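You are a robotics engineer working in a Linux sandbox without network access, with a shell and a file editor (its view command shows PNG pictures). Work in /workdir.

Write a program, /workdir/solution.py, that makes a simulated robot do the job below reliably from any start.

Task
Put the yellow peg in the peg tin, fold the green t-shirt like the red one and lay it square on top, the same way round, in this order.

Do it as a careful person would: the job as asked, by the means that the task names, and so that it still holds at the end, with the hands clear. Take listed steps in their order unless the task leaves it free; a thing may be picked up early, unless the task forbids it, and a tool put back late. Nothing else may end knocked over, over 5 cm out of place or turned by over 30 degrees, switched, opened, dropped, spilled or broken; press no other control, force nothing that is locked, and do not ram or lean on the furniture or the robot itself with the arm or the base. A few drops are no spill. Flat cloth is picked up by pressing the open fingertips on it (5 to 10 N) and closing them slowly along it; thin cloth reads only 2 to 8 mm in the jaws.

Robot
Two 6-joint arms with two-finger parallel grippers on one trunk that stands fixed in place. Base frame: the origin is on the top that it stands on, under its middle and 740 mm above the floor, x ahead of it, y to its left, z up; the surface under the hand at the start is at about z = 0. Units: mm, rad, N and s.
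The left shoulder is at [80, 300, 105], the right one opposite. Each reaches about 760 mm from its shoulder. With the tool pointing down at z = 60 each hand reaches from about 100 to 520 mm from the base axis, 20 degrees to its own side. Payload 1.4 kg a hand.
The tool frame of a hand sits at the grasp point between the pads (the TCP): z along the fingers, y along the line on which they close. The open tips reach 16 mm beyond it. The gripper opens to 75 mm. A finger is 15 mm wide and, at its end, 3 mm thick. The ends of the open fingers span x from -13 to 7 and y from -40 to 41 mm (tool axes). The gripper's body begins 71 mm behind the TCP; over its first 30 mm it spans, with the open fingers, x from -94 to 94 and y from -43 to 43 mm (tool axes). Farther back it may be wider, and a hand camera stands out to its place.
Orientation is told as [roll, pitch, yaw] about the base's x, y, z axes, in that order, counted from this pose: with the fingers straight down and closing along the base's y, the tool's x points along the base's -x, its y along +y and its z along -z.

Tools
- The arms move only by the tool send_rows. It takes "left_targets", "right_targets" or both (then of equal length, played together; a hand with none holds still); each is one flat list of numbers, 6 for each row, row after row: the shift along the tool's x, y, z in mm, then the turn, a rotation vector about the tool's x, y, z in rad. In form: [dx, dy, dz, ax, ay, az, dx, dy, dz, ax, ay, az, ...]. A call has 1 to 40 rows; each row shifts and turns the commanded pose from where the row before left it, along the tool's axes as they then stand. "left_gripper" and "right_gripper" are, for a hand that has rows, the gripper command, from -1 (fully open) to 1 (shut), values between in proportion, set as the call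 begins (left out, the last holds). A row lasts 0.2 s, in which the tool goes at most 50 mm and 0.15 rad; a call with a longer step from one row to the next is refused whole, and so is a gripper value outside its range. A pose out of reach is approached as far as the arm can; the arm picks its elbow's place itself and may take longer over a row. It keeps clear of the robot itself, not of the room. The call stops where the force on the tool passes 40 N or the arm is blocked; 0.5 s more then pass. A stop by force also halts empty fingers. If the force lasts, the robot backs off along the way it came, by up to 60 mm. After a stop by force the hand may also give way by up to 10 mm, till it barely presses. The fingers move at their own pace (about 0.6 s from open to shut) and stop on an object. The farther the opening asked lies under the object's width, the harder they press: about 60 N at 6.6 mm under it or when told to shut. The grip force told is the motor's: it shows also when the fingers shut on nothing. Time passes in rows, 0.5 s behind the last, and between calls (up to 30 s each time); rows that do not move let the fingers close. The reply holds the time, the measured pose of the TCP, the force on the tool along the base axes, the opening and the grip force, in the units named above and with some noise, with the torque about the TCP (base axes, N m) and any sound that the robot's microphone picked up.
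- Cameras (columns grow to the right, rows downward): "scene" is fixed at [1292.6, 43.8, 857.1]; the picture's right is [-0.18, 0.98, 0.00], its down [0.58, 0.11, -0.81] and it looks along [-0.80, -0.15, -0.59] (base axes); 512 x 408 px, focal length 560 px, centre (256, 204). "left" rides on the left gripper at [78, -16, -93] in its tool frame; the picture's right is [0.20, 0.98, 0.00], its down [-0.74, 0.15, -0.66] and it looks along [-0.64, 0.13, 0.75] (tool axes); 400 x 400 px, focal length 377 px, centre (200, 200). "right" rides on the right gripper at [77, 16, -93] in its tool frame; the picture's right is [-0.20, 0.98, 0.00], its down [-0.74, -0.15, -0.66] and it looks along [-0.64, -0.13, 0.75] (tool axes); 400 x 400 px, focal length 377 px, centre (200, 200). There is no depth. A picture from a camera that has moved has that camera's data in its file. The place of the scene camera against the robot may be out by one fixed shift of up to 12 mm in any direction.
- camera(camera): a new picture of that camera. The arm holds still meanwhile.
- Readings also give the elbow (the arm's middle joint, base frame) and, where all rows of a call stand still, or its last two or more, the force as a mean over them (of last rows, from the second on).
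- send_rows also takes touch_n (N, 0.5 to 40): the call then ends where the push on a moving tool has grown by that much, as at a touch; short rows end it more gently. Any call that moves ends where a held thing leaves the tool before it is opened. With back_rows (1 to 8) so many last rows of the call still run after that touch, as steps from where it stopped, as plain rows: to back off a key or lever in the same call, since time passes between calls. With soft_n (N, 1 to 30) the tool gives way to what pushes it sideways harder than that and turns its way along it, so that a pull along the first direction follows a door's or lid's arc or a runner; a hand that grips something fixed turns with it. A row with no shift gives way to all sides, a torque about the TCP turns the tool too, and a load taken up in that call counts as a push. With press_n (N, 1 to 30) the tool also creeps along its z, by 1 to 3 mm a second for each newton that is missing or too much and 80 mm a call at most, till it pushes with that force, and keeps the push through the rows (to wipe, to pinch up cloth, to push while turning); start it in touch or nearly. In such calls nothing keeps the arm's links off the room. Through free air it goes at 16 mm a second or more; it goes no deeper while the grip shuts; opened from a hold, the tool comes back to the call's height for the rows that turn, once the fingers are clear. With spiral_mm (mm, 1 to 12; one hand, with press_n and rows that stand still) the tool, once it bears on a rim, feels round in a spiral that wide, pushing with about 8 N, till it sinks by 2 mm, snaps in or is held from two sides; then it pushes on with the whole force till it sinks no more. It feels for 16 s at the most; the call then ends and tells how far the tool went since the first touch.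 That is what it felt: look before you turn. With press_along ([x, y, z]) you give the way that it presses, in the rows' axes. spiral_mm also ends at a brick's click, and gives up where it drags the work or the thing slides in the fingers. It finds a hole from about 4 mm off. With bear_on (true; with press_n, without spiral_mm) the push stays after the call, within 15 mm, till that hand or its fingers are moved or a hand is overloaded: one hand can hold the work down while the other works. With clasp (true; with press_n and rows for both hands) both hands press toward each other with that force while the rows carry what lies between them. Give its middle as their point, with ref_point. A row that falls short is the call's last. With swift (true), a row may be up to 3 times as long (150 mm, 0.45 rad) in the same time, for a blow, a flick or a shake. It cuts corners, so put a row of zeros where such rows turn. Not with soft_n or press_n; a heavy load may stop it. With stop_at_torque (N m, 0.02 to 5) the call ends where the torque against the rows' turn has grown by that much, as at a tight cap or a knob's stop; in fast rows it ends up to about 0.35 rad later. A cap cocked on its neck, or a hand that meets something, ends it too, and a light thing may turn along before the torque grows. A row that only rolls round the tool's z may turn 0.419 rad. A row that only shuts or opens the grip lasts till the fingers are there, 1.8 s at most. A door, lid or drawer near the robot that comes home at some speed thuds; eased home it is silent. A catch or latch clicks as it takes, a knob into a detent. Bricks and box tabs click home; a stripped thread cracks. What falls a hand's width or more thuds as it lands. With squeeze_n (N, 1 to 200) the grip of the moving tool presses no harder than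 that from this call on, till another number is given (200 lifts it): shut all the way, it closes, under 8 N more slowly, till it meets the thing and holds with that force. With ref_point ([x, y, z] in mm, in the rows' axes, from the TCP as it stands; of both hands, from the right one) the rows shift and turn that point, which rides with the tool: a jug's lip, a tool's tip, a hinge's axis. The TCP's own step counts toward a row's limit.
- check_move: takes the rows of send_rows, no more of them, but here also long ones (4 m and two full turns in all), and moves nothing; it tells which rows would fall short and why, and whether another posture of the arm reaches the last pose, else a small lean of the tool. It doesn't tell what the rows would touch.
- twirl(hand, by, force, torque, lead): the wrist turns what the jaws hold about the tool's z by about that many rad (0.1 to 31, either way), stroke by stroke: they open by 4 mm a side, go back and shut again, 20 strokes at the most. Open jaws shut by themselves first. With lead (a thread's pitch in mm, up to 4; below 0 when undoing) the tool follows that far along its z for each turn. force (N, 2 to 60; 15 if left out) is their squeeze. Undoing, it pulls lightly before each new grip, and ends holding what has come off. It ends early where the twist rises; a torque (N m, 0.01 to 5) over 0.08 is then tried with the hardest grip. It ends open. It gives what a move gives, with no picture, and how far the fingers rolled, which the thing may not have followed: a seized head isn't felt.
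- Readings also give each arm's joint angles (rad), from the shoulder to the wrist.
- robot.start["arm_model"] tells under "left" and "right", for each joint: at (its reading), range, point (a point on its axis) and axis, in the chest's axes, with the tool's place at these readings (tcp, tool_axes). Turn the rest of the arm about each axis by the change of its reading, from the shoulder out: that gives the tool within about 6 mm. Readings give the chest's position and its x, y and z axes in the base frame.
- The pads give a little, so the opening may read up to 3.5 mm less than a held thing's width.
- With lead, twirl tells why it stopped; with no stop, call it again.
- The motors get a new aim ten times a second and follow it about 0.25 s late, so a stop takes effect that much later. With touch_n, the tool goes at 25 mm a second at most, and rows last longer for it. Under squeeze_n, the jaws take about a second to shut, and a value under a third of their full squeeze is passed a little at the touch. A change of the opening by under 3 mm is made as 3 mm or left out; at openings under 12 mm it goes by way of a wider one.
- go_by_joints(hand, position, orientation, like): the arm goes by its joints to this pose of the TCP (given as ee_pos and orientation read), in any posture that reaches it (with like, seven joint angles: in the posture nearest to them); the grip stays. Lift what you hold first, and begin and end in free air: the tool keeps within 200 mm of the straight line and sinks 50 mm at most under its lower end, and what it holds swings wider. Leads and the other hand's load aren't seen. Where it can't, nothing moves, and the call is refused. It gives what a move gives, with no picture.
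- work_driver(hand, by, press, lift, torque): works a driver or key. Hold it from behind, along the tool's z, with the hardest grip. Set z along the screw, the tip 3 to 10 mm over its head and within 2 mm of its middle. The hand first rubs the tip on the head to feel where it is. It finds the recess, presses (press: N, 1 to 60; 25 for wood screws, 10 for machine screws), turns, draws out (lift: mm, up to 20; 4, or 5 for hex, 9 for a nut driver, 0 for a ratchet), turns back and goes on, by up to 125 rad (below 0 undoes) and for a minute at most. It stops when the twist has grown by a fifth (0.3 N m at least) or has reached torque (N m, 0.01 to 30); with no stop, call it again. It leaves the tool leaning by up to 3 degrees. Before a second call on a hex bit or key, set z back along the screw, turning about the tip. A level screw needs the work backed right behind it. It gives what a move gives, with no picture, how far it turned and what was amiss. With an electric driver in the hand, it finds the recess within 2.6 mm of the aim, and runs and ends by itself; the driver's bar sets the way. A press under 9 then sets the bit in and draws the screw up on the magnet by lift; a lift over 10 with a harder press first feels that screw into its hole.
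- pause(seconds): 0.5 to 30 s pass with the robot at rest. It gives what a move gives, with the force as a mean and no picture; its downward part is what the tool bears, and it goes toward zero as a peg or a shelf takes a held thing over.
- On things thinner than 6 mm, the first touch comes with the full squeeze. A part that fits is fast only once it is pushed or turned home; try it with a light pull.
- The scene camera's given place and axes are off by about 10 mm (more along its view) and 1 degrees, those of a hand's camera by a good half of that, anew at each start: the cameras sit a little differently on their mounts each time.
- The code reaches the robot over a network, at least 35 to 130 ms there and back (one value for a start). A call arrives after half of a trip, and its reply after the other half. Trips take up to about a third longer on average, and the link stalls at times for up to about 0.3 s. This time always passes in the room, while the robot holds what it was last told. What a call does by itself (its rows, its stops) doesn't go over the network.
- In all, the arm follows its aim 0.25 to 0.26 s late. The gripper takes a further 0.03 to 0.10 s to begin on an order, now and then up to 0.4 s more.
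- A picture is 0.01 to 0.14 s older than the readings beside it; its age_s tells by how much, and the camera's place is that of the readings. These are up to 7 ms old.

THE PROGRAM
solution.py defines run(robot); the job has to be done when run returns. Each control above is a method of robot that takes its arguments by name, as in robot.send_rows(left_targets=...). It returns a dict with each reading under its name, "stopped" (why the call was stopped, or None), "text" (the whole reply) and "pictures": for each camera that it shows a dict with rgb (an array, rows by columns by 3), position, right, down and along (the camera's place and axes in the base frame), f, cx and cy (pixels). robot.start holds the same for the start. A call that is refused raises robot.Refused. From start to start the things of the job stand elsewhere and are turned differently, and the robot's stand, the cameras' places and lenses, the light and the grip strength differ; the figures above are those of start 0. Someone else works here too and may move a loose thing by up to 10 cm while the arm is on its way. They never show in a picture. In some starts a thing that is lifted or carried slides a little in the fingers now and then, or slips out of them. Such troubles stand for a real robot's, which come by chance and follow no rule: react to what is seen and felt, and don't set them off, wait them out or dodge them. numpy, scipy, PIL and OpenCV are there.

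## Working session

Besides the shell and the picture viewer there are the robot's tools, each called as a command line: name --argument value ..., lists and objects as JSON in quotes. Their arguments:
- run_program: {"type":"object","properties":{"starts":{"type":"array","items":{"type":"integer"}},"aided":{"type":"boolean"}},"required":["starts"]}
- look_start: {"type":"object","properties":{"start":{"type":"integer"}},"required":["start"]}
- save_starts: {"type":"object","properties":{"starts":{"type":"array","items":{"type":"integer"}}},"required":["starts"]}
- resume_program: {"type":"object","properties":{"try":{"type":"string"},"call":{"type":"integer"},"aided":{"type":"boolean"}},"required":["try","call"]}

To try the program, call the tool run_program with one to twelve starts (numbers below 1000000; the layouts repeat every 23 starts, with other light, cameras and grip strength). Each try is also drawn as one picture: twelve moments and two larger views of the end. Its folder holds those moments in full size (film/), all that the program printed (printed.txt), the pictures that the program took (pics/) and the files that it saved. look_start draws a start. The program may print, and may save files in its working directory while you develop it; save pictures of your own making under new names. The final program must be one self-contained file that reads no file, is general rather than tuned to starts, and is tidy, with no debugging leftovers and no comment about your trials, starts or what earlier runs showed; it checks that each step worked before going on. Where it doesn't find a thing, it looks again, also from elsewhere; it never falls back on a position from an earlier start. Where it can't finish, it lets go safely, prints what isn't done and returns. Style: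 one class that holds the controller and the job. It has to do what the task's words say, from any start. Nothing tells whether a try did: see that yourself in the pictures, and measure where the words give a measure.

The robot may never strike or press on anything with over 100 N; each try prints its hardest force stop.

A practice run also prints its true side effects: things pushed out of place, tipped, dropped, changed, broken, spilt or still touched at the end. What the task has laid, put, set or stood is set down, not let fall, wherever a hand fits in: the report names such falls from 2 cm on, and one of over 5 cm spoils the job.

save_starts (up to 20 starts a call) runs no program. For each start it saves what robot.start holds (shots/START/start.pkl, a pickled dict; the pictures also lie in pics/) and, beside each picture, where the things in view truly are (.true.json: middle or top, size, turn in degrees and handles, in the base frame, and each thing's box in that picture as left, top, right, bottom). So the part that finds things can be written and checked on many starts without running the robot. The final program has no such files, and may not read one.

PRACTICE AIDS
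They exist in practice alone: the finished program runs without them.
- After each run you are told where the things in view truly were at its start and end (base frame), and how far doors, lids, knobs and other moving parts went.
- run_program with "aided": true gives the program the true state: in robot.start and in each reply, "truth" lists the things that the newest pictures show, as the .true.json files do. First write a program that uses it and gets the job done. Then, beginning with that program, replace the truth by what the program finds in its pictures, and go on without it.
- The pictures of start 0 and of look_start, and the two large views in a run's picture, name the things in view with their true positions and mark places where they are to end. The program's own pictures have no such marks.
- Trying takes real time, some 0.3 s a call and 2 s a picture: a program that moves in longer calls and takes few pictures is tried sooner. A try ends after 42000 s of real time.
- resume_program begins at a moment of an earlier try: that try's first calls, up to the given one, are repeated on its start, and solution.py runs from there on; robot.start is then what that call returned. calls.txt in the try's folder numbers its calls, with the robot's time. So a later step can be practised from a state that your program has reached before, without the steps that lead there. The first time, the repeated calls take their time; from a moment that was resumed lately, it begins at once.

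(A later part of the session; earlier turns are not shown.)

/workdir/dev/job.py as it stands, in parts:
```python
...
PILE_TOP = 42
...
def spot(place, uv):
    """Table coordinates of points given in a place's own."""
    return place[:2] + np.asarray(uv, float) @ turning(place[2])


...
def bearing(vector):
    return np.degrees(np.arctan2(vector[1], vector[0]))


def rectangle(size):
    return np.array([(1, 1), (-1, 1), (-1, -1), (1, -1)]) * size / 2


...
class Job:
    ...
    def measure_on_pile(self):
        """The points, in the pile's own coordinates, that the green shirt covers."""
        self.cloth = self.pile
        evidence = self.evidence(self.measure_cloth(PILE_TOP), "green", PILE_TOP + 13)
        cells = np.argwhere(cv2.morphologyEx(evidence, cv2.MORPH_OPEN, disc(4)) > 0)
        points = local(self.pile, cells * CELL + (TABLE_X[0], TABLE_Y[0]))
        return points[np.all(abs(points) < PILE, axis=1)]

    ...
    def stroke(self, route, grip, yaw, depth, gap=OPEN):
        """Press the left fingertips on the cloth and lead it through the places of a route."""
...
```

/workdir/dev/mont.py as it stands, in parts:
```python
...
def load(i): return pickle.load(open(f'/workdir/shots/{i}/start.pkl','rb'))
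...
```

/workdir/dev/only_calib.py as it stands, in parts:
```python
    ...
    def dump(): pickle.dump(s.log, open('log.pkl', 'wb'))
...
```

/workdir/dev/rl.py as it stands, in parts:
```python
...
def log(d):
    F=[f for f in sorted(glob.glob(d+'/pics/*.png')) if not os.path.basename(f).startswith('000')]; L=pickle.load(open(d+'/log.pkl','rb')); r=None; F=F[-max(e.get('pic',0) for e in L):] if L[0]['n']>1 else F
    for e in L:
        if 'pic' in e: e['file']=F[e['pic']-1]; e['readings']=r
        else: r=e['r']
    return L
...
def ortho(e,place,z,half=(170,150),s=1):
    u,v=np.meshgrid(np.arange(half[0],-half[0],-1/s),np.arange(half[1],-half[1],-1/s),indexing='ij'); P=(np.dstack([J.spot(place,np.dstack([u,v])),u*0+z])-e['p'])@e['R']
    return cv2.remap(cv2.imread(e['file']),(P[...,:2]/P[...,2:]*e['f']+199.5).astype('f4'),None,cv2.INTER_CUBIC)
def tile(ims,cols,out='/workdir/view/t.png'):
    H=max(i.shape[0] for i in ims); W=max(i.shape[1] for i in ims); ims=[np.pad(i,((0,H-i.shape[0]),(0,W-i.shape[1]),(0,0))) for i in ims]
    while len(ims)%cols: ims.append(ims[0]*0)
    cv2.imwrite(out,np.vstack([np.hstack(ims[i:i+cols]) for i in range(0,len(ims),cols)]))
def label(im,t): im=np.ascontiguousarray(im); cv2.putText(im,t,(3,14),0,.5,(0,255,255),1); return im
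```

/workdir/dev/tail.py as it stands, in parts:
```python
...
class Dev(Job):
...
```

View /workdir/view/t.png

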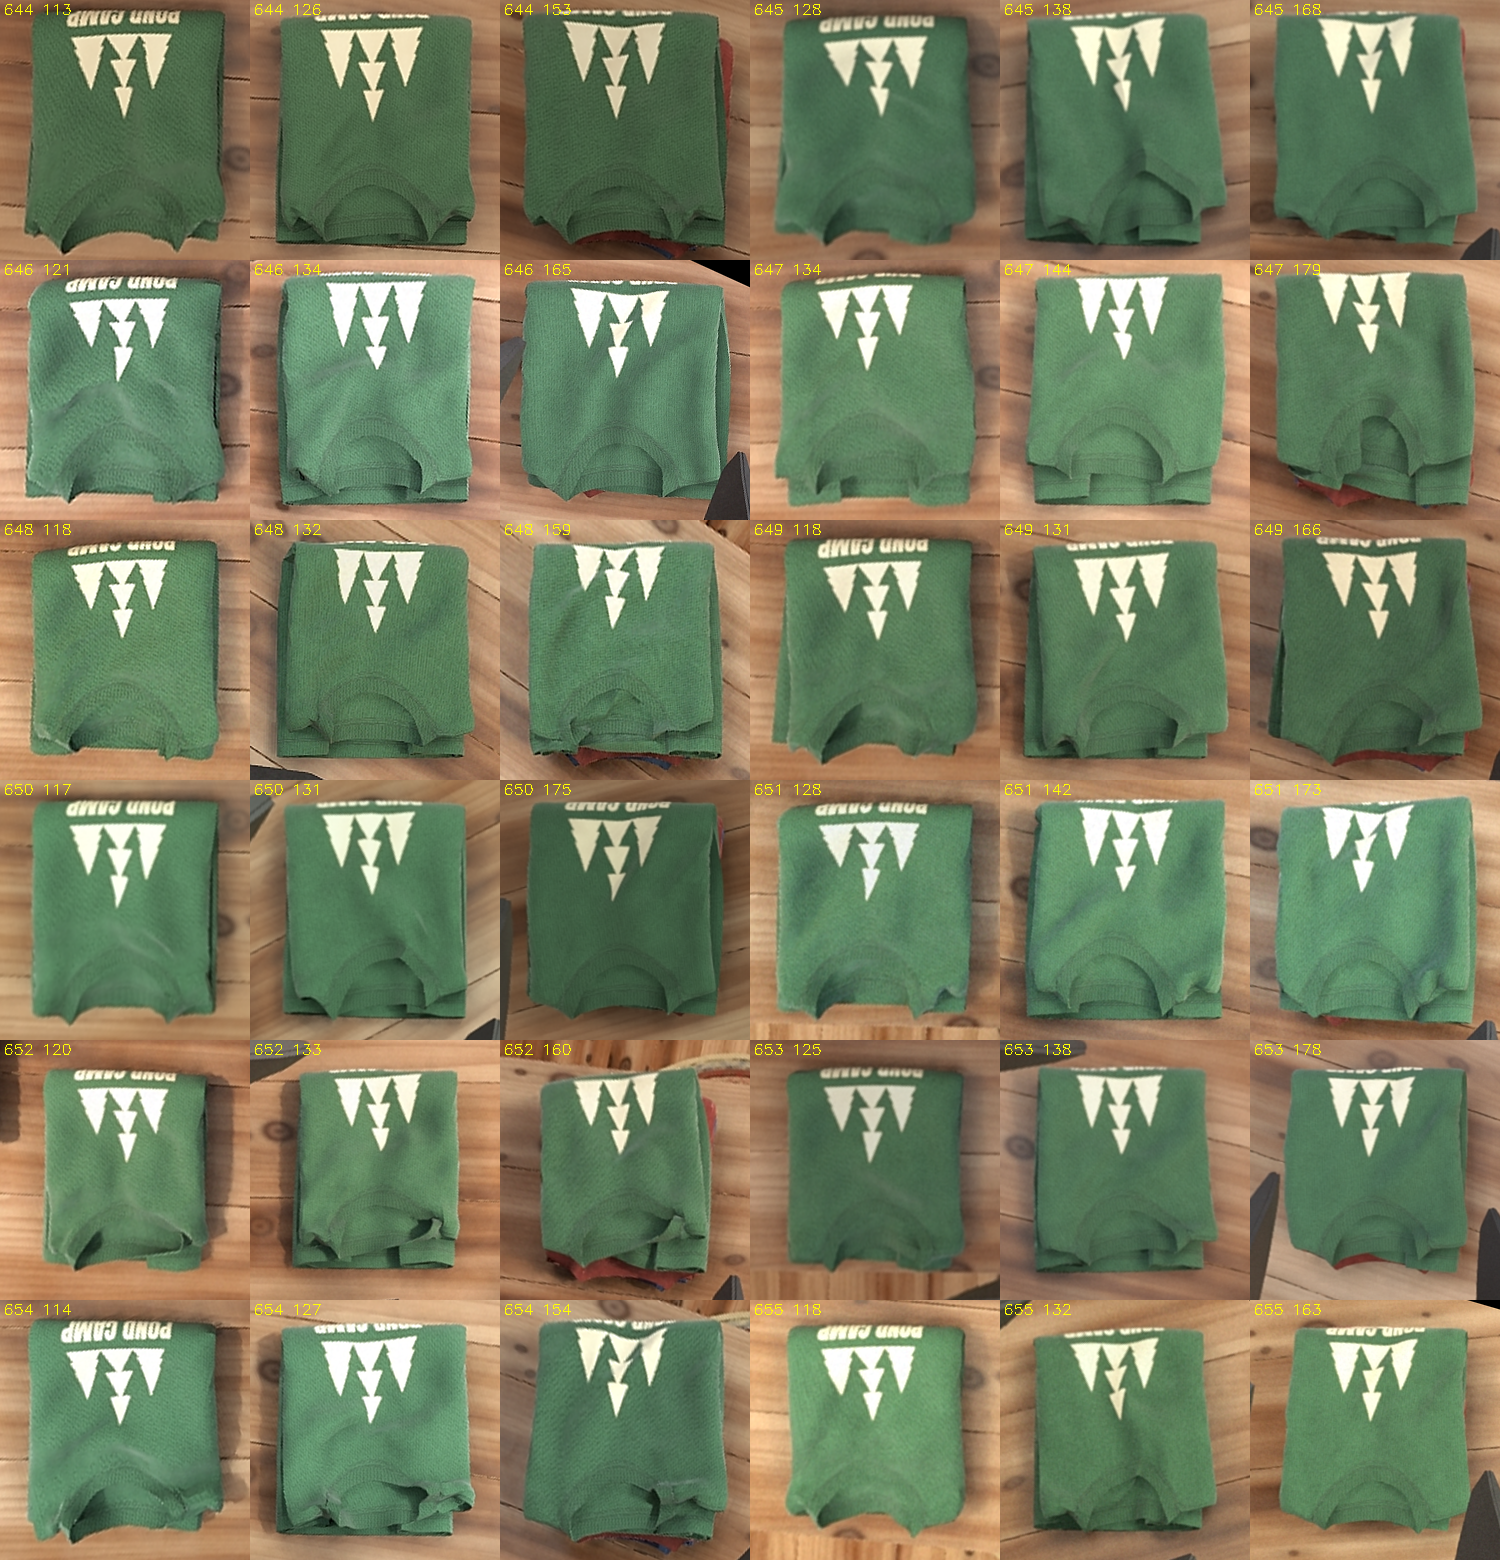

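```bash
cd /workdir && cat dev/mk.sh; echo ----; cat dev/tail.py; echo ----; cat dev/xi.sh; echo ----; cat dev/exp_iron_base.py; echo ----; cat dev/exp_iron.py | head -60; echo ---; cat dev/p.py; ls runs | awk -F_ '{print $1}' | uniq -c | tr '\n' ' '
```

```text
#!/bin/bash
cd /workdir; cat dev/job.py dev/tail.py $1 > solution.py; python3 -c "compile(open('solution.py').read(),'s','exec')"
----


# ---- practice only
import os, sys, time, pickle, re, copy
class Dev(Job):
    def __init__(s, robot):
        sys.stdout = open('out.txt', 'w', buffering=1); s.t0 = time.time(); s.n = 0; s.log = []; s.stage = ''; s.truth = {}; s.pics = 0
        s.start = int(re.search(r'start(\d+)', os.getcwd()).group(1))
        class Proxy:
            start = robot.start; Refused = robot.Refused
            def __getattr__(p, name):
                def call(**k):
                    r = getattr(robot, name)(**k); s.n += 1
                    for t in r.get('truth') or []: s.truth[t['name']] = t
                    e = dict(n=s.n, stage=s.stage, name=name, k={a: b for a, b in k.items() if 'targets' not in a}, r={a: b for a, b in r.items() if a != 'pictures'})
                    if name == 'camera': s.pics += 1; e['pic'] = s.pics
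                    s.log.append(e); return r
                return call
        if RESUME:
            s.shirt_field = Job(type('R', (), {'start': pickle.load(open('/workdir/shots/3/start.pkl', 'rb'))})).shirt_field
            s.__dict__.update(pickle.load(open(RESUME, 'rb'))); s.robot = Proxy(); s.t0 = time.time(); s.log = []; s.pics = 0; s.readings = {**s.readings, **robot.start}; s.skip = s.stage
        else: s.skip = None; super().__init__(Proxy())
    def say(s, *a): print(f"#{s.n} t={s.readings['time']} w={time.time()-s.t0:.0f}", *a)
    def move(s, paths, gap=None, **k):
        ok = super().move(paths, gap, **k); who = sys._getframe(1).f_code.co_name
        if who != 'travel' or not ok:
            for h in paths:
                s.say(who, h, s.tip(h).round(), 'err', (s.tip(h) - s.tip(h, paths[h][-1])).round(), 'F', np.round(s.readings[h + '_contact_force']), 'gap', s.gap(h))
        if not ok: s.say('!!', s.readings['stopped'], [l for l in s.readings['text'].split('\n') if 'reach' in l])
        snd = [l for l in s.readings['text'].split('\n') if 'sound' in l or 'heard' in l]
        if snd: s.say('!!', snd)
        if who in SCENE and s.stage[:3] in 'fol,lay' and paths and min(s.tip(h)[2] for h in paths) < 75: s.robot.camera(camera='scene'); s.tell()
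        return ok
    def look(s, hand):
        shot = super().look(hand); p, R = s.camera_pose(shot); s.log[-1].update(p=p, R=R, f=shot.focal, cloth=copy.copy(s.cloth), size=copy.copy(s.size), pile=s.pile); return shot
    def survey(s, hand, target, slant, find, name, shots=()):
        def f(shots):
            r = find(shots); s.say('find', name, 'pic', s.pics, np.round(r[0], 1), round(r[1], 2)); return r
        r = super().survey(hand, target, slant, f, name, shots); t = s.truth.get({'the peg tin': 'peg tin', 'the yellow peg': 'yellow peg', 'the red shirt': 'folded red t-shirt'}.get(name, 'green t-shirt'), {})
        t and print('      truth', {k: v for k, v in t.items() if k in ('centre', 'yaw', 'tilt', 'neck', 'top_z', 'own_corners', 'foot_top_z')}); return r
    def fit_arms(s, shots):
        r = super().fit_arms(shots); s.say('calib', round(r, 1), s.cloth.round(1)); return r
    def locate_sleeve(s, hand, first):
        r = super().locate_sleeve(hand, first); s.say('sleeve', s.cloth.round(1), 'other', round(r, 1)); return r
    def locate_neck(s, hand, neck):
        r = super().locate_neck(hand, neck); s.say('neck', hand, neck.round(1), None if r is None else (r - neck).round(1)); return r
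    def locate_hem(s, neck):
        r = super().locate_hem(neck); s.say('hem', round(r, 1)); return r
    def tell(s):
        if 'truth' not in s.robot.start: return
        t = s.truth.get('green t-shirt')
        if t: s.say('TRUTH', t['neck'], t['own_corners'], t['centre'], t['top_z'])
    def measure_cloth(s, *a):
        r = super().measure_cloth(*a); s.tell(); return r
    def find_tin(s, shots, *a):
        r = super().find_tin(shots, *a)
        if s.gap('right') < 30 and len(shots) == 1: s.say('held tin', r[0], round(r[1], 2))
        return r
    def measure_on_pile(s):
        p = super().measure_on_pile(); s.log[-1]['tag'] = 'm'; u, v = p.T; b = v[u > u.max() - 70]; c = v[u < u.min() + 70]
        s.say('REP hull', p.min(0).round(), p.max(0).round(), 'ang', round(wrap(cv2.minAreaRect(p.astype('f4'))[2], 90)), 'fold', round((b.max() + b.min()) / 2), 'collar', round((c.max() + c.min()) / 2)); s.report(); return p
    def report(s):
        if 'truth' not in s.robot.start: return
        t = s.truth.get('green t-shirt'); r = s.truth.get('folded red t-shirt'); T = pickle.load(open('/workdir/dev/layouts.pkl', 'rb'))[s.start % 23]['folded red t-shirt']; P = np.r_[T['centre'][:2], T['yaw'] - 90]
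        C = local(P, np.array(t['corners'])[:, :2]); C = C[np.argsort(np.arctan2(C[:, 1], C[:, 0]))]
        s.say('REP   true', C.round().astype(int).tolist(), 'ang', round(bearing(C[1] - C[0] + C[2] - C[3])), 'hem', local(P, np.array(t['own_corners'])[:2, 0:2])[:, 0].round(), 'neck', local(P, t['neck'][:2]).round(), 'top', t['top_z'], 'red', r and local(P, r['centre'][:2]).round())
    def square_up(s):
        try:
            s.measure_on_pile(); super().square_up()
        finally:
            pickle.dump(dict(cloth=s.cloth, size=s.size, pile=s.pile), open('end.pkl', 'wb')); s.stage = 'side'
            try:
                a = np.r_[s.pile[:2], wrap(s.pile[2], 180)]; s.travel('left', s.reach('left', spot(a, (0, -120)), 135, attitude(a[2] + 90, 20))); s.look('left')
            except RuntimeError: pass
    def steps(s):
        def wrapped(n, f):
            def g():
                if s.skip and s.skip != n: return
                s.skip = None; s.stage = n; s.say('=====', n)
                pickle.dump({k: v for k, v in s.__dict__.items() if k not in ('robot', 'log', 'shirt_field', 'readings')}|{'readings': {k: v for k, v in s.readings.items() if k != 'pictures'}}, open(f'state_{s.n}.pkl', 'wb'))
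                try: f()
                finally: pickle.dump(s.log, open('log.pkl', 'wb'))
            return n, g
        return [wrapped(*x) for x in super().steps()]
RESUME = None
SCENE = ()
def run(robot): Dev(robot).run()
----
#!/bin/bash
cd /workdir; { echo "BATCH='042'"; cat dev/exp_iron_base.py; cat; } > dev/exp_iron.py; dev/mk.sh dev/exp_iron.py
----
START = re.search(r'start(\d+)', os.getcwd()).group(1)
RESUME = sorted(__import__('glob').glob('/workdir/runs/%s_start%s/state_*.pkl' % (BATCH, START)), key=lambda f: int(f.split('_')[-1][:-4]))[-2]
TRUE = pickle.load(open('/workdir/dev/layouts.pkl', 'rb'))[int(START) % 23]['folded red t-shirt']
def report0(s, tag, view=True):
    if view: s.stage = 'checking the pile'; s.look_from_above('left', s.pile[:2], 1, 40); s.log[-1]['tag'] = tag
    s.robot.camera(camera='scene'); t = s.truth.get('green t-shirt'); r = s.truth.get('folded red t-shirt'); P = np.r_[TRUE['centre'][:2], TRUE['yaw'] - 90]
    if t:
        C = local(P, np.array(t['corners'])[:, :2]); C = C[np.argsort(np.arctan2(C[:, 1], C[:, 0]))]
        s.say('REP', tag, C.round().astype(int).tolist(), 'hem', local(P, np.array(t['own_corners'])[:2, :2]).round().astype(int).tolist(), 'neck', local(P, t['neck'][:2]).round(), 'top', t['top_z'], 'open', t['lies_open'], 'red', r and local(P, r['centre'][:2]).round(), r and r['yaw'] - TRUE['yaw'])
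def stroke(s, pts, gap, yaw=0):
    h = 'left'; P = lambda u, v, z: s.reach(h, spot(s.pile, (u, v)), z, attitude(s.pile[2] + yaw), 0)
    s.travel(h, P(*pts[0][:2], 115), gap)
    s.move({h: [P(*pts[0][:2], 80), P(*pts[0])]}, step=15)
    for p in pts[1:]: s.move({h: [P(*p)]}, step=20)
    s.move({h: [P(*pts[-1][:2], 90), P(*pts[-1][:2], 125)]})
def check(s):
    EXP(s)
    try: Job.check_pile(s)
    finally: pickle.dump(dict(cloth=s.cloth, size=s.size, pile=s.pile), open('end.pkl', 'wb'))
Dev.check_pile = check
Job.withdraw = lambda s: None
def pull(s, p, d, z=49, gap=40):
    h = 'left'; a = spot(s.pile, p); b = spot(s.pile, np.add(p, d)); yaw = bearing(a - s.arms[h].base); P = lambda xy, z: s.reach(h, xy, z, attitude(yaw), 0)
    s.travel(h, P(a, 115), gap)
    s.move({h: [P(a, 80), P(a, z)]}, step=15); t0 = s.tip(h)[:2]; goal = t0 + b - a
    s.move({h: [P(b, z)] * 2}, step=12)
    for k in range(2):
        lag = goal - s.tip(h)[:2]
        if np.hypot(*lag) < 3: break
        b = b + lag; s.move({h: [P(b, z)] * 2}, step=12)
    s.say('REP pulled from', local(s.pile, t0).round(), 'by', (local(s.pile, s.tip(h)[:2]) - local(s.pile, t0)).round())
    s.rise(h, 125)
def box(s):
    s.measure_cloth(PILE_TOP); s.say('REP   box', local(s.pile, s.cloth[:2]).round(), round(wrap(s.cloth[2] - s.pile[2]), 1), s.size.round())
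def report(s, tag):
    s.stage = 'checking the pile'; box(s); s.log[-1]['tag'] = tag; report0(s, tag, False)
_lay = Job.lay_on_pile
def lay(s):
    report0(s, 'before', False); s.say('REP believed', local(s.pile, s.cloth[:2]).round(), wrap(s.cloth[2] - s.pile[2]).round(), s.size.round())
    if REMEASURE: s.bring_beside_pile(); s.measure_cloth(); s.bring_beside_pile(); s.say('REP now', local(s.pile, s.cloth[:2]).round(), wrap(s.cloth[2] - s.pile[2]).round(), s.size.round()); report0(s, 'before', False)
    _lay(s)
Job.lay_on_pile = lay
REMEASURE = False
----
BATCH='042'
START = re.search(r'start(\d+)', os.getcwd()).group(1)
RESUME = sorted(__import__('glob').glob('/workdir/runs/%s_start%s/state_*.pkl' % (BATCH, START)), key=lambda f: int(f.split('_')[-1][:-4]))[-2]
TRUE = pickle.load(open('/workdir/dev/layouts.pkl', 'rb'))[int(START) % 23]['folded red t-shirt']
def report0(s, tag, view=True):
    if view: s.stage = 'checking the pile'; s.look_from_above('left', s.pile[:2], 1, 40); s.log[-1]['tag'] = tag
    s.robot.camera(camera='scene'); t = s.truth.get('green t-shirt'); r = s.truth.get('folded red t-shirt'); P = np.r_[TRUE['centre'][:2], TRUE['yaw'] - 90]
    if t:
        C = local(P, np.array(t['corners'])[:, :2]); C = C[np.argsort(np.arctan2(C[:, 1], C[:, 0]))]
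        s.say('REP', tag, C.round().astype(int).tolist(), 'hem', local(P, np.array(t['own_corners'])[:2, :2]).round().astype(int).tolist(), 'neck', local(P, t['neck'][:2]).round(), 'top', t['top_z'], 'open', t['lies_open'], 'red', r and local(P, r['centre'][:2]).round(), r and r['yaw'] - TRUE['yaw'])
def stroke(s, pts, gap, yaw=0):
    h = 'left'; P = lambda u, v, z: s.reach(h, spot(s.pile, (u, v)), z, attitude(s.pile[2] + yaw), 0)
    s.travel(h, P(*pts[0][:2], 115), gap)
    s.move({h: [P(*pts[0][:2], 80), P(*pts[0])]}, step=15)
    for p in pts[1:]: s.move({h: [P(*p)]}, step=20)
    s.move({h: [P(*pts[-1][:2], 90), P(*pts[-1][:2], 125)]})
def check(s):
    EXP(s)
    try: Job.check_pile(s)
    finally: pickle.dump(dict(cloth=s.cloth, size=s.size, pile=s.pile), open('end.pkl', 'wb'))
Dev.check_pile = check
Job.withdraw = lambda s: None
def pull(s, p, d, z=49, gap=40):
    h = 'left'; a = spot(s.pile, p); b = spot(s.pile, np.add(p, d)); yaw = bearing(a - s.arms[h].base); P = lambda xy, z: s.reach(h, xy, z, attitude(yaw), 0)
    s.travel(h, P(a, 115), gap)
    s.move({h: [P(a, 80), P(a, z)]}, step=15); t0 = s.tip(h)[:2]; goal = t0 + b - a
    s.move({h: [P(b, z)] * 2}, step=12)
    for k in range(2):
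        lag = goal - s.tip(h)[:2]
        if np.hypot(*lag) < 3: break
        b = b + lag; s.move({h: [P(b, z)] * 2}, step=12)
    s.say('REP pulled from', local(s.pile, t0).round(), 'by', (local(s.pile, s.tip(h)[:2]) - local(s.pile, t0)).round())
    s.rise(h, 125)
def box(s):
    s.measure_cloth(PILE_TOP); s.say('REP   box', local(s.pile, s.cloth[:2]).round(), round(wrap(s.cloth[2] - s.pile[2]), 1), s.size.round())
def report(s, tag):
    s.stage = 'checking the pile'; box(s); s.log[-1]['tag'] = tag; report0(s, tag, False)
_lay = Job.lay_on_pile
def lay(s):
    report0(s, 'before', False); s.say('REP believed', local(s.pile, s.cloth[:2]).round(), wrap(s.cloth[2] - s.pile[2]).round(), s.size.round())
    if REMEASURE: s.bring_beside_pile(); s.measure_cloth(); s.bring_beside_pile(); s.say('REP now', local(s.pile, s.cloth[:2]).round(), wrap(s.cloth[2] - s.pile[2]).round(), s.size.round()); report0(s, 'before', False)
    _lay(s)
Job.lay_on_pile = lay
REMEASURE = False
def EXP(s):
    report(s, 'landed')
    pull(s, (-50, 55), (-20, 0)); report(s, 'lead collar -20')
    pull(s, (45, -30), (0, -28), 47); report(s, 'fold -v 28')
    pull(s, (0, 35), (0, 30), 47); report(s, 'mid +v 30')
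---
F='/workdir/dev/job.py'
s=open(F).read()
def rep(a,b,n=1):
    global s
    assert s.count(a)==n,(a,s.count(a)); s=s.replace(a,b)
def between(a,b,new):
    global s
    i=s.index(a); j=s.index(b,i); s=s[:i]+new+s[j:]
def done(): open(F,'w').write(s); compile(s,F,'exec')
      1 003       4 004       4 005      12 006      10 007       1 008       1 009      12 010       1 011       1 012       1 013       2 014       1 015       1 016       1 017       1 018       1 019       1 020       1 021      12 022      12 023      12 024      12 025       6 026      12 027       1 028      12 029       1 030       1 031       1 032       1 033       1 034       1 035       1 036       1 037       1 038       1 039       1 040      12 041      12 042       1 043       1 044       1 045       1 046       1 047      12 048      12 049       1 050      12 051      12 052 
```

```bash
cd /workdir && cat dev/hem.py; echo ----; cat dev/sq.py; ls runs/051_start632
```

```text
from rl import *
import re
for d in sys.argv[1:]:
    try: A=pickle.load(open(d+'/log.pkl','rb'))
    except: continue
    T=open(d+'/out.txt').read()
    if '===== turning' not in T: continue
    T=T[T.index('===== folding the shirt across'):T.index('===== turning')]
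    f=lambda s:np.array([float(x) for x in re.findall(r'-?\d+\.?\d*',s)])
    N=re.findall(r'neck (left|right) (\[.*?\]) (\[.*?\]|None)',T)[-2:]; neck=f(N[0][1]); sh=float(re.findall(r'hem (-?[\d.]+)',T)[-1])
    j=job(d); E=[e for e in A if e['stage']=='folding the shirt across']
    S=[e for e in E if e['name']=='send_rows']; k=[i for i,e in enumerate(S) if e['k'].get('left_gripper')==1 or e['k'].get('right_gripper')==1][-1]
    def tips(e): j.readings=e['r']; return np.array([J.local(neck,j.tip(h)[:2])[0] for h in J.HANDS])
    G=[t for e in E for t in (e['r'].get('truth') or []) if t['name']=='green t-shirt']
    if not G: continue
    t=G[-1]; hem=J.local(neck,np.array(t['own_corners'])[:2,:2])[:,0]; nk=J.local(neck,t['neck'][:2])[0]
    t0=[t for e in E if e['n']<S[k]['n'] for t in (e['r'].get('truth') or []) if t['name']=='green t-shirt']; t0=t0[-1] if t0 else None
    n0=J.local(neck,t0['neck'][:2])[0] if t0 else np.nan
    print(d[8:11],d[-3:],'seen',[round(J.local(neck,neck[:2]+f(n[2])[:2])[0]) for n in N],'true n0 %3.0f'%n0,'touch',tips(S[k-1]).round(),'shut',tips(S[k]).round(),'shift %4.0f true %4.0f'%(sh,hem.mean()-434.5),'end',tips(S[k+2]).round(),'neck-end %3.0f hem-end %3.0f hem-neck %3.0f'%(nk-tips(S[k+2]).mean(),hem.mean()-tips(S[k+2]).mean(),hem.mean()-nk))
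----
from rl import *
first,last=[],[]
for d in sys.argv[1:]:
    T=open(d+'/out.txt').read().strip().split('\n'); R=[l[l.index('REP')+4:] for l in T if 'REP' in l]
    if not os.path.exists(d+'/end.pkl'): print(d[-3:],T[-1]); continue
    H=[r.replace('. ',' ').replace('.]',']') for r in R if 'hull' in r]; U=[r.replace(', ',',').replace('. ',' ').replace('.]',']') for r in R if 'true' in r]
    print(d[-3:],T[-1][:70] if 'Stopped' in T[-1] else 'ok',' > '.join(h[h.index('ang'):] for h in H),H[-1][:H[-1].index('ang')])
    for u in U[:1]+U[-1:]: print('   ',u)
    L=log(d); p=pickle.load(open(d+'/end.pkl','rb'))['pile']; E=[e for e in L if 'tag' in e and 'p' in e]
    for e,o in((E[0],first),(E[-1],last)):
        im=ortho(e,p,55,(130,120)); cv2.rectangle(im,(120-94,130-114),(120+94,130+114),(0,255,255),1); o.append(label(im,d[-3:]))
pad=lambda a:a+[a[0]*0]*(-len(a)%6)
first,last=pad(first),pad(last); tile(sum((first[i:i+6]+last[i:i+6] for i in range(0,len(first),6)),[]),6)
calls.txt
end.pkl
film
film.png
log.pkl
out.txt
pics
printed.txt
solution.py
state_0.pkl
state_106.pkl
state_121.pkl
state_127.pkl
state_22.pkl
state_43.pkl
state_69.pkl
state_95.pkl
```

```bash
cd /workdir && cat > dev/exp_sh.py <<'E'
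def pull(s, grip, by, z=PILE_TOP + 4, gap=40):
    yaw = bearing(spot(s.pile, grip) - s.arms["left"].base)
    s.stroke([s.pile, np.r_[spot(s.pile, by), s.pile[2]]], grip, yaw, z, gap)
def sq(s):
    s.measure_on_pile()
    pull(s, (-48, -50), (-22, 0)); s.measure_on_pile()
    pull(s, (-48, 50), (-22, 0)); s.measure_on_pile()
    pull(s, (-55, -55), (-40, 0)); s.measure_on_pile()
    pickle.dump(dict(cloth=s.cloth, size=s.size, pile=s.pile), open('end.pkl', 'wb'))
Dev.square_up = sq
E
dev/mk.sh dev/exp_sh.py
```

```text
(no output)
```

run_program --starts '[647,652,654,651]' --aided true

```text
start 647: the program ran to its end; ended at 386 s after 159 calls; force stops 0; side effects: none; picture: runs/053_start647/film.png
truly, at the start (base frame, mm): yellow peg middle [563.0, -205.0, 8.0], turned -58.0 degrees; camp tin top [492.0, -324.0, 4.0], turned 95.0 degrees; green t-shirt middle [296.0, 48.0, 2.0], its own corners (two of the hem, then the upper outer ends) [[532.0, 208.0, 2.0], [523.0, -125.0, 2.0], [174.0, -201.0, 3.0], [189.0, 303.0, 2.0]], the middle of its top edge [93.0, 54.0, 2.0], 100% lying open; dolly peg middle [487.0, -343.0, 12.0], turned 5.0 degrees; peg tin middle [492.0, -324.0, 18.0], turned 95.0 degrees; dolly peg middle [501.0, -361.0, 12.0], turned -175.0 degrees; folded red t-shirt middle [444.0, 461.0, 31.0], turned 104.0 degrees; folded blue t-shirt middle [442.0, 463.0, 10.0], turned 102.0 degrees; kitchen scale tare button middle [65.0, -594.0, 139.0], slid to -0.0 (shut 0.0, open 2.0)
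truly, at the end (base frame, mm): yellow peg middle [489.0, -307.0, 12.0], turned 6.0 degrees; camp tin top [492.0, -324.0, 4.0], turned 95.0 degrees; green t-shirt middle [428.0, 472.0, 53.0], its own corners (two of the hem, then the upper outer ends) [[325.0, 413.0, 42.0], [327.0, 499.0, 43.0], [404.0, 479.0, 51.0], [396.0, 506.0, 53.0]], the middle of its top edge [324.0, 469.0, 47.0], 26% lying open; kitchen scale tare button middle [65.0, -594.0, 139.0], slid to -0.0 (shut 0.0, open 2.0); folded red t-shirt middle [448.0, 448.0, 31.0], turned 101.0 degrees; kitchen scale middle [120.0, -680.0, 129.0], turned 180.0 degrees; dolly peg middle [487.0, -343.0, 12.0], turned 5.0 degrees; peg tin middle [492.0, -324.0, 18.0], turned 95.0 degrees; dolly peg middle [501.0, -361.0, 12.0], turned -175.0 degrees
truly, parts that move: kitchen scale tare button slides from 0 (shut) to 2 (open) mm: -0 at the start, -0 to -0 on the way, -0 at the end

start 652: the program ran to its end; ended at 365 s after 146 calls; force stops 0; side effects: none; picture: runs/053_start652/film.png
truly, at the start (base frame, mm): yellow peg middle [462.0, -295.0, 8.0], turned -125.0 degrees; camp tin top [391.0, -140.0, 4.0], turned 93.0 degrees; green t-shirt middle [386.0, 155.0, 2.0], its own corners (two of the hem, then the upper outer ends) [[612.0, 329.0, 2.0], [623.0, -4.0, 2.0], [279.0, -101.0, 3.0], [263.0, 403.0, 3.0]], the middle of its top edge [183.0, 148.0, 2.0], 100% lying open; dolly peg middle [398.0, -177.0, 12.0], turned -177.0 degrees; dolly peg middle [385.0, -159.0, 12.0], turned 3.0 degrees; peg tin middle [391.0, -140.0, 18.0], turned 93.0 degrees; lamp battery middle [270.0, -520.0, 141.0], turned 94.0 degrees; folded red t-shirt middle [495.0, 546.0, 31.0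], turned 92.0 degrees; folded blue t-shirt middle [495.0, 554.0, 10.0], turned 89.0 degrees; kitchen scale middle [120.0, -580.0, 129.0], turned 180.0 degrees
truly, at the end (base frame, mm): yellow peg middle [395.0, -116.0, 12.0], turned -175.0 degrees; camp tin top [391.0, -140.0, 4.0], turned 93.0 degrees; green t-shirt middle [478.0, 550.0, 53.0], its own corners (two of the hem, then the upper outer ends) [[367.0, 512.0, 47.0], [375.0, 590.0, 41.0], [468.0, 543.0, 46.0], [441.0, 599.0, 61.0]], the middle of its top edge [378.0, 533.0, 55.0], 26% lying open; lamp battery middle [270.0, -520.0, 141.0], turned 94.0 degrees; kitchen scale tare button middle [65.0, -494.0, 139.0], slid to -0.0 (shut 0.0, open 2.0); kitchen scale middle [120.0, -580.0, 129.0], turned 180.0 degrees; battery charger middle [440.0, -580.0, 150.0], turned -90.0 degrees; folded red t-shirt middle [495.0, 546.0, 31.0], turned 92.0 degrees; dolly peg middle [398.0, -177.0, 12.0], turned -177.0 degrees; dolly peg middle [385.0, -159.0, 12.0], turned 3.0 degrees; peg tin middle [391.0, -140.0, 18.0], turned 93.0 degrees
truly, parts that move: kitchen scale tare button slides from 0 (shut) to 2 (open) mm: -0 at the start, -0 to -0 on the way, -0 at the end

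start 654: the program ran to its end; ended at 349 s after 144 calls; force stops 0; side effects: none; picture: runs/053_start654/film.png
truly, at the start (base frame, mm): yellow peg middle [453.0, -163.0, 8.0], turned 39.0 degrees; camp tin top [302.0, -185.0, 4.0], turned 91.0 degrees; green t-shirt middle [355.0, 143.0, 2.0], its own corners (two of the hem, then the upper outer ends) [[579.0, 319.0, 2.0], [593.0, -14.0, 2.0], [251.0, -114.0, 3.0], [230.0, 390.0, 3.0]], the middle of its top edge [152.0, 134.0, 2.0], 100% lying open; dolly peg middle [308.0, -222.0, 12.0], turned -179.0 degrees; dolly peg middle [295.0, -204.0, 12.0], turned 1.0 degrees; peg tin middle [302.0, -185.0, 18.0], turned 91.0 degrees
truly, at the end (base frame, mm): yellow peg middle [313.0, -164.0, 12.0], turned 0.0 degrees; camp tin top [302.0, -185.0, 4.0], turned 91.0 degrees; green t-shirt middle [462.0, 572.0, 54.0], its own corners (two of the hem, then the upper outer ends) [[367.0, 517.0, 44.0], [365.0, 606.0, 43.0], [451.0, 514.0, 56.0], [413.0, 595.0, 48.0]], the middle of its top edge [357.0, 544.0, 49.0], 27% lying open; lamp battery middle [270.0, -520.0, 141.0], turned 94.0 degrees; battery charger middle [440.0, -580.0, 150.0], turned -90.0 degrees; dolly peg middle [308.0, -222.0, 12.0], turned -179.0 degrees; dolly peg middle [295.0, -204.0, 12.0], turned 1.0 degrees; peg tin middle [302.0, -185.0, 18.0], turned 91.0 degrees; folded red t-shirt middle [480.0, 574.0, 31.0], turned 104.0 degrees

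start 651: the program ran to its end; ended at 403 s after 154 calls; force stops 0; side effects: none; picture: runs/053_start651/film.png
truly, at the start (base frame, mm): yellow peg middle [523.0, -215.0, 8.0], turned -65.0 degrees; camp tin top [326.0, -161.0, 4.0], turned 94.0 degrees; green t-shirt middle [348.0, 156.0, 2.0], its own corners (two of the hem, then the upper outer ends) [[585.0, 315.0, 2.0], [574.0, -18.0, 2.0], [225.0, -92.0, 3.0], [241.0, 412.0, 3.0]], the middle of its top edge [145.0, 163.0, 2.0], 100% lying open; dolly peg middle [334.0, -198.0, 12.0], turned -176.0 degrees; dolly peg middle [321.0, -180.0, 12.0], turned 4.0 degrees; peg tin middle [326.0, -161.0, 18.0], turned 94.0 degrees; folded red t-shirt middle [422.0, 504.0, 31.0], turned 102.0 degrees; folded blue t-shirt middle [419.0, 506.0, 10.0], turned 100.0 degrees; battery charger middle [390.0, -580.0, 150.0], turned -90.0 degrees; lamp battery middle [220.0, -520.0, 141.0], turned 94.0 degrees; kitchen scale tare button middle [15.0, -494.0, 139.0], slid to -0.0 (shut 0.0, open 2.0); kitchen scale middle [70.0, -580.0, 129.0], turned 180.0 degrees
truly, at the end (base frame, mm): yellow peg middle [332.0, -135.0, 12.0], turned 6.0 degrees; camp tin top [326.0, -161.0, 4.0], turned 94.0 degrees; green t-shirt middle [409.0, 494.0, 52.0], its own corners (two of the hem, then the upper outer ends) [[301.0, 434.0, 37.0], [299.0, 534.0, 51.0], [402.0, 507.0, 51.0], [373.0, 531.0, 48.0]], the middle of its top edge [314.0, 500.0, 60.0], 28% lying open; lamp battery middle [220.0, -520.0, 141.0], turned 94.0 degrees; battery charger middle [390.0, -580.0, 150.0], turned -90.0 degrees; kitchen scale tare button middle [15.0, -494.0, 139.0], slid to -0.0 (shut 0.0, open 2.0); kitchen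 scale middle [70.0, -580.0, 129.0], turned 180.0 degrees; folded red t-shirt middle [421.0, 504.0, 31.0], turned 102.0 degrees; folded blue t-shirt middle [419.0, 506.0, 10.0], turned 100.0 degrees; dolly peg middle [334.0, -198.0, 12.0], turned -176.0 degrees; dolly peg middle [321.0, -180.0, 12.0], turned 4.0 degrees; peg tin middle [326.0, -161.0, 18.0], turned 94.0 degrees
truly, parts that move: kitchen scale tare button slides from 0 (shut) to 2 (open) mm: -0 at the start, -0 to -0 on the way, -0 at the end
```

```bash
cd /workdir && cp dev/job.py solution.py && cat > dev/sqs.py <<'E'
from rl import *
ims=[]; cols=int(sys.argv[1])
for d in sys.argv[2:]:
    T=open(d+'/out.txt').read().strip().split('\n'); R=[l[l.index('REP')+4:] for l in T if 'REP' in l]
    print(d[-3:])
    for r in R: print('  ',r.replace(', ',',').replace('. ',' ').replace('.]',']'))
    L=log(d); p=pickle.load(open(d+'/end.pkl','rb'))['pile']; E=[e for e in L if 'tag' in e and 'p' in e]
    row=[]
    for e in E[:cols]:
        im=ortho(e,p,55,(140,125),1.4); cv2.rectangle(im,(int(1.4*(125-94)),int(1.4*(140-114))),(int(1.4*(125+94)),int(1.4*(140+114))),(0,255,255),1); row.append(label(im,d[-3:]))
    ims+=row+[row[0]*0]*(cols-len(row))
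tile(ims,cols)
E
cd dev; python3 sqs.py 4 ../runs/053_start*
```

```text
647
   hull [-108  -72] [106 113] ang -3 fold 15 collar 22
     true [[-111,-67],[103,-69],[89,105],[-91,103]] ang 0 hem [-110  -91] neck [-81  37] top 82.0 red [  2 -14]
   hull [-110  -76] [101 116] ang -3 fold 17 collar 22
     true [[-113,-72],[93,-77],[93,100],[-95,100]] ang -1 hem [-113  -92] neck [-91  37] top 78.0 red [  2 -14]
   hull [-111  -75] [ 97 112] ang -1 fold 16 collar 20
     true [[-112,-73],[94,-75],[90,101],[-95,106]] ang -1 hem [-115  -98] neck [-95  35] top 75.0 red [  2 -14]
   hull [-131  -82] [ 89 114] ang -4 fold 11 collar 20
     true [[-126,-74],[75,-81],[84,94],[-98,112]] ang -4 hem [-127 -104] neck [-115   37] top 76.0 red [  1 -14]
651
   hull [-108  -98] [108 109] ang -2 fold 1 collar 5
     true [[-105,-96],[100,-90],[91,99],[-88,106]] ang 0 hem [-107  -96] neck [-77  21] top 88.0 red [0 0]
   hull [-118 -102] [107 109] ang -6 fold -2 collar 4
     true [[-115,-97],[88,-100],[99,88],[-93,106]] ang -3 hem [-116 -102] neck [-85  21] top 81.0 red [-1  0]
   hull [-119 -102] [104 104] ang -4 fold -3 collar 1
     true [[-115,-97],[88,-99],[98,89],[-96,104]] ang -2 hem [-118 -107] neck [-93  15] top 76.0 red [-1  0]
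   hull [-139 -117] [100 108] ang -12 fold -14 collar 2
     true [[-135,-88],[61,-116],[96,68],[-98,107]] ang -10 hem [-133 -114] neck [-106   19] top 73.0 red [-1  0]
652
   hull [-98 -91] [113 110] ang 8 fold 21 collar 2
     true [[-83,-95],[122,-47],[74,120],[-91,90]] ang 12 hem [-97 -96] neck [-83 -11] top 80.0 red [0 1]
   hull [-105  -91] [106 106] ang 5 fold 17 collar 2
     true [[-90,-94],[116,-54],[77,117],[-96,87]] ang 10 hem [-102  -99] neck [-92 -11] top 81.0 red [0 0]
   hull [-111  -91] [110 108] ang 7 fold 18 collar 1
     true [[-90,-94],[116,-53],[75,118],[-107,84]] ang 11 hem [-103 -107] neck [-95 -14] top 76.0 red [0 0]
   hull [-131  -89] [82 94] ang 0 fold 3 collar 2
     true [[-122,-86],[86,-78],[73,97],[-115,89]] ang 2 hem [-129 -118] neck [-117   -9] top 76.0 red [0 0]
654
   hull [-100  -98] [114 107] ang 4 fold 15 collar 4
     true [[-98,-78],[115,-64],[88,110],[-95,90]] ang 5 hem [-100  -87] neck [-91   2] top 83.0 red [0 0]
   hull [-104  -99] [107 104] ang 2 fold 9 collar 2
     true [[-76,-99],[108,-72],[90,105],[-98,89]] ang 7 hem [-101  -89] neck [-100    2] top 81.0 red [0 0]
   hull [-114 -100] [108 102] ang 6 fold 9 collar 0
     true [[-76,-99],[108,-71],[88,106],[-109,84]] ang 7 hem [-102  -89] neck [-102   -1] top 77.0 red [0 0]
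   hull [-135  -99] [90 99] ang -2 fold 1 collar 0
     true [[-102,-100],[80,-86],[79,93],[-123,86]] ang 3 hem [-123 -104] neck [-127    1] top 80.0 red [0 0]
```

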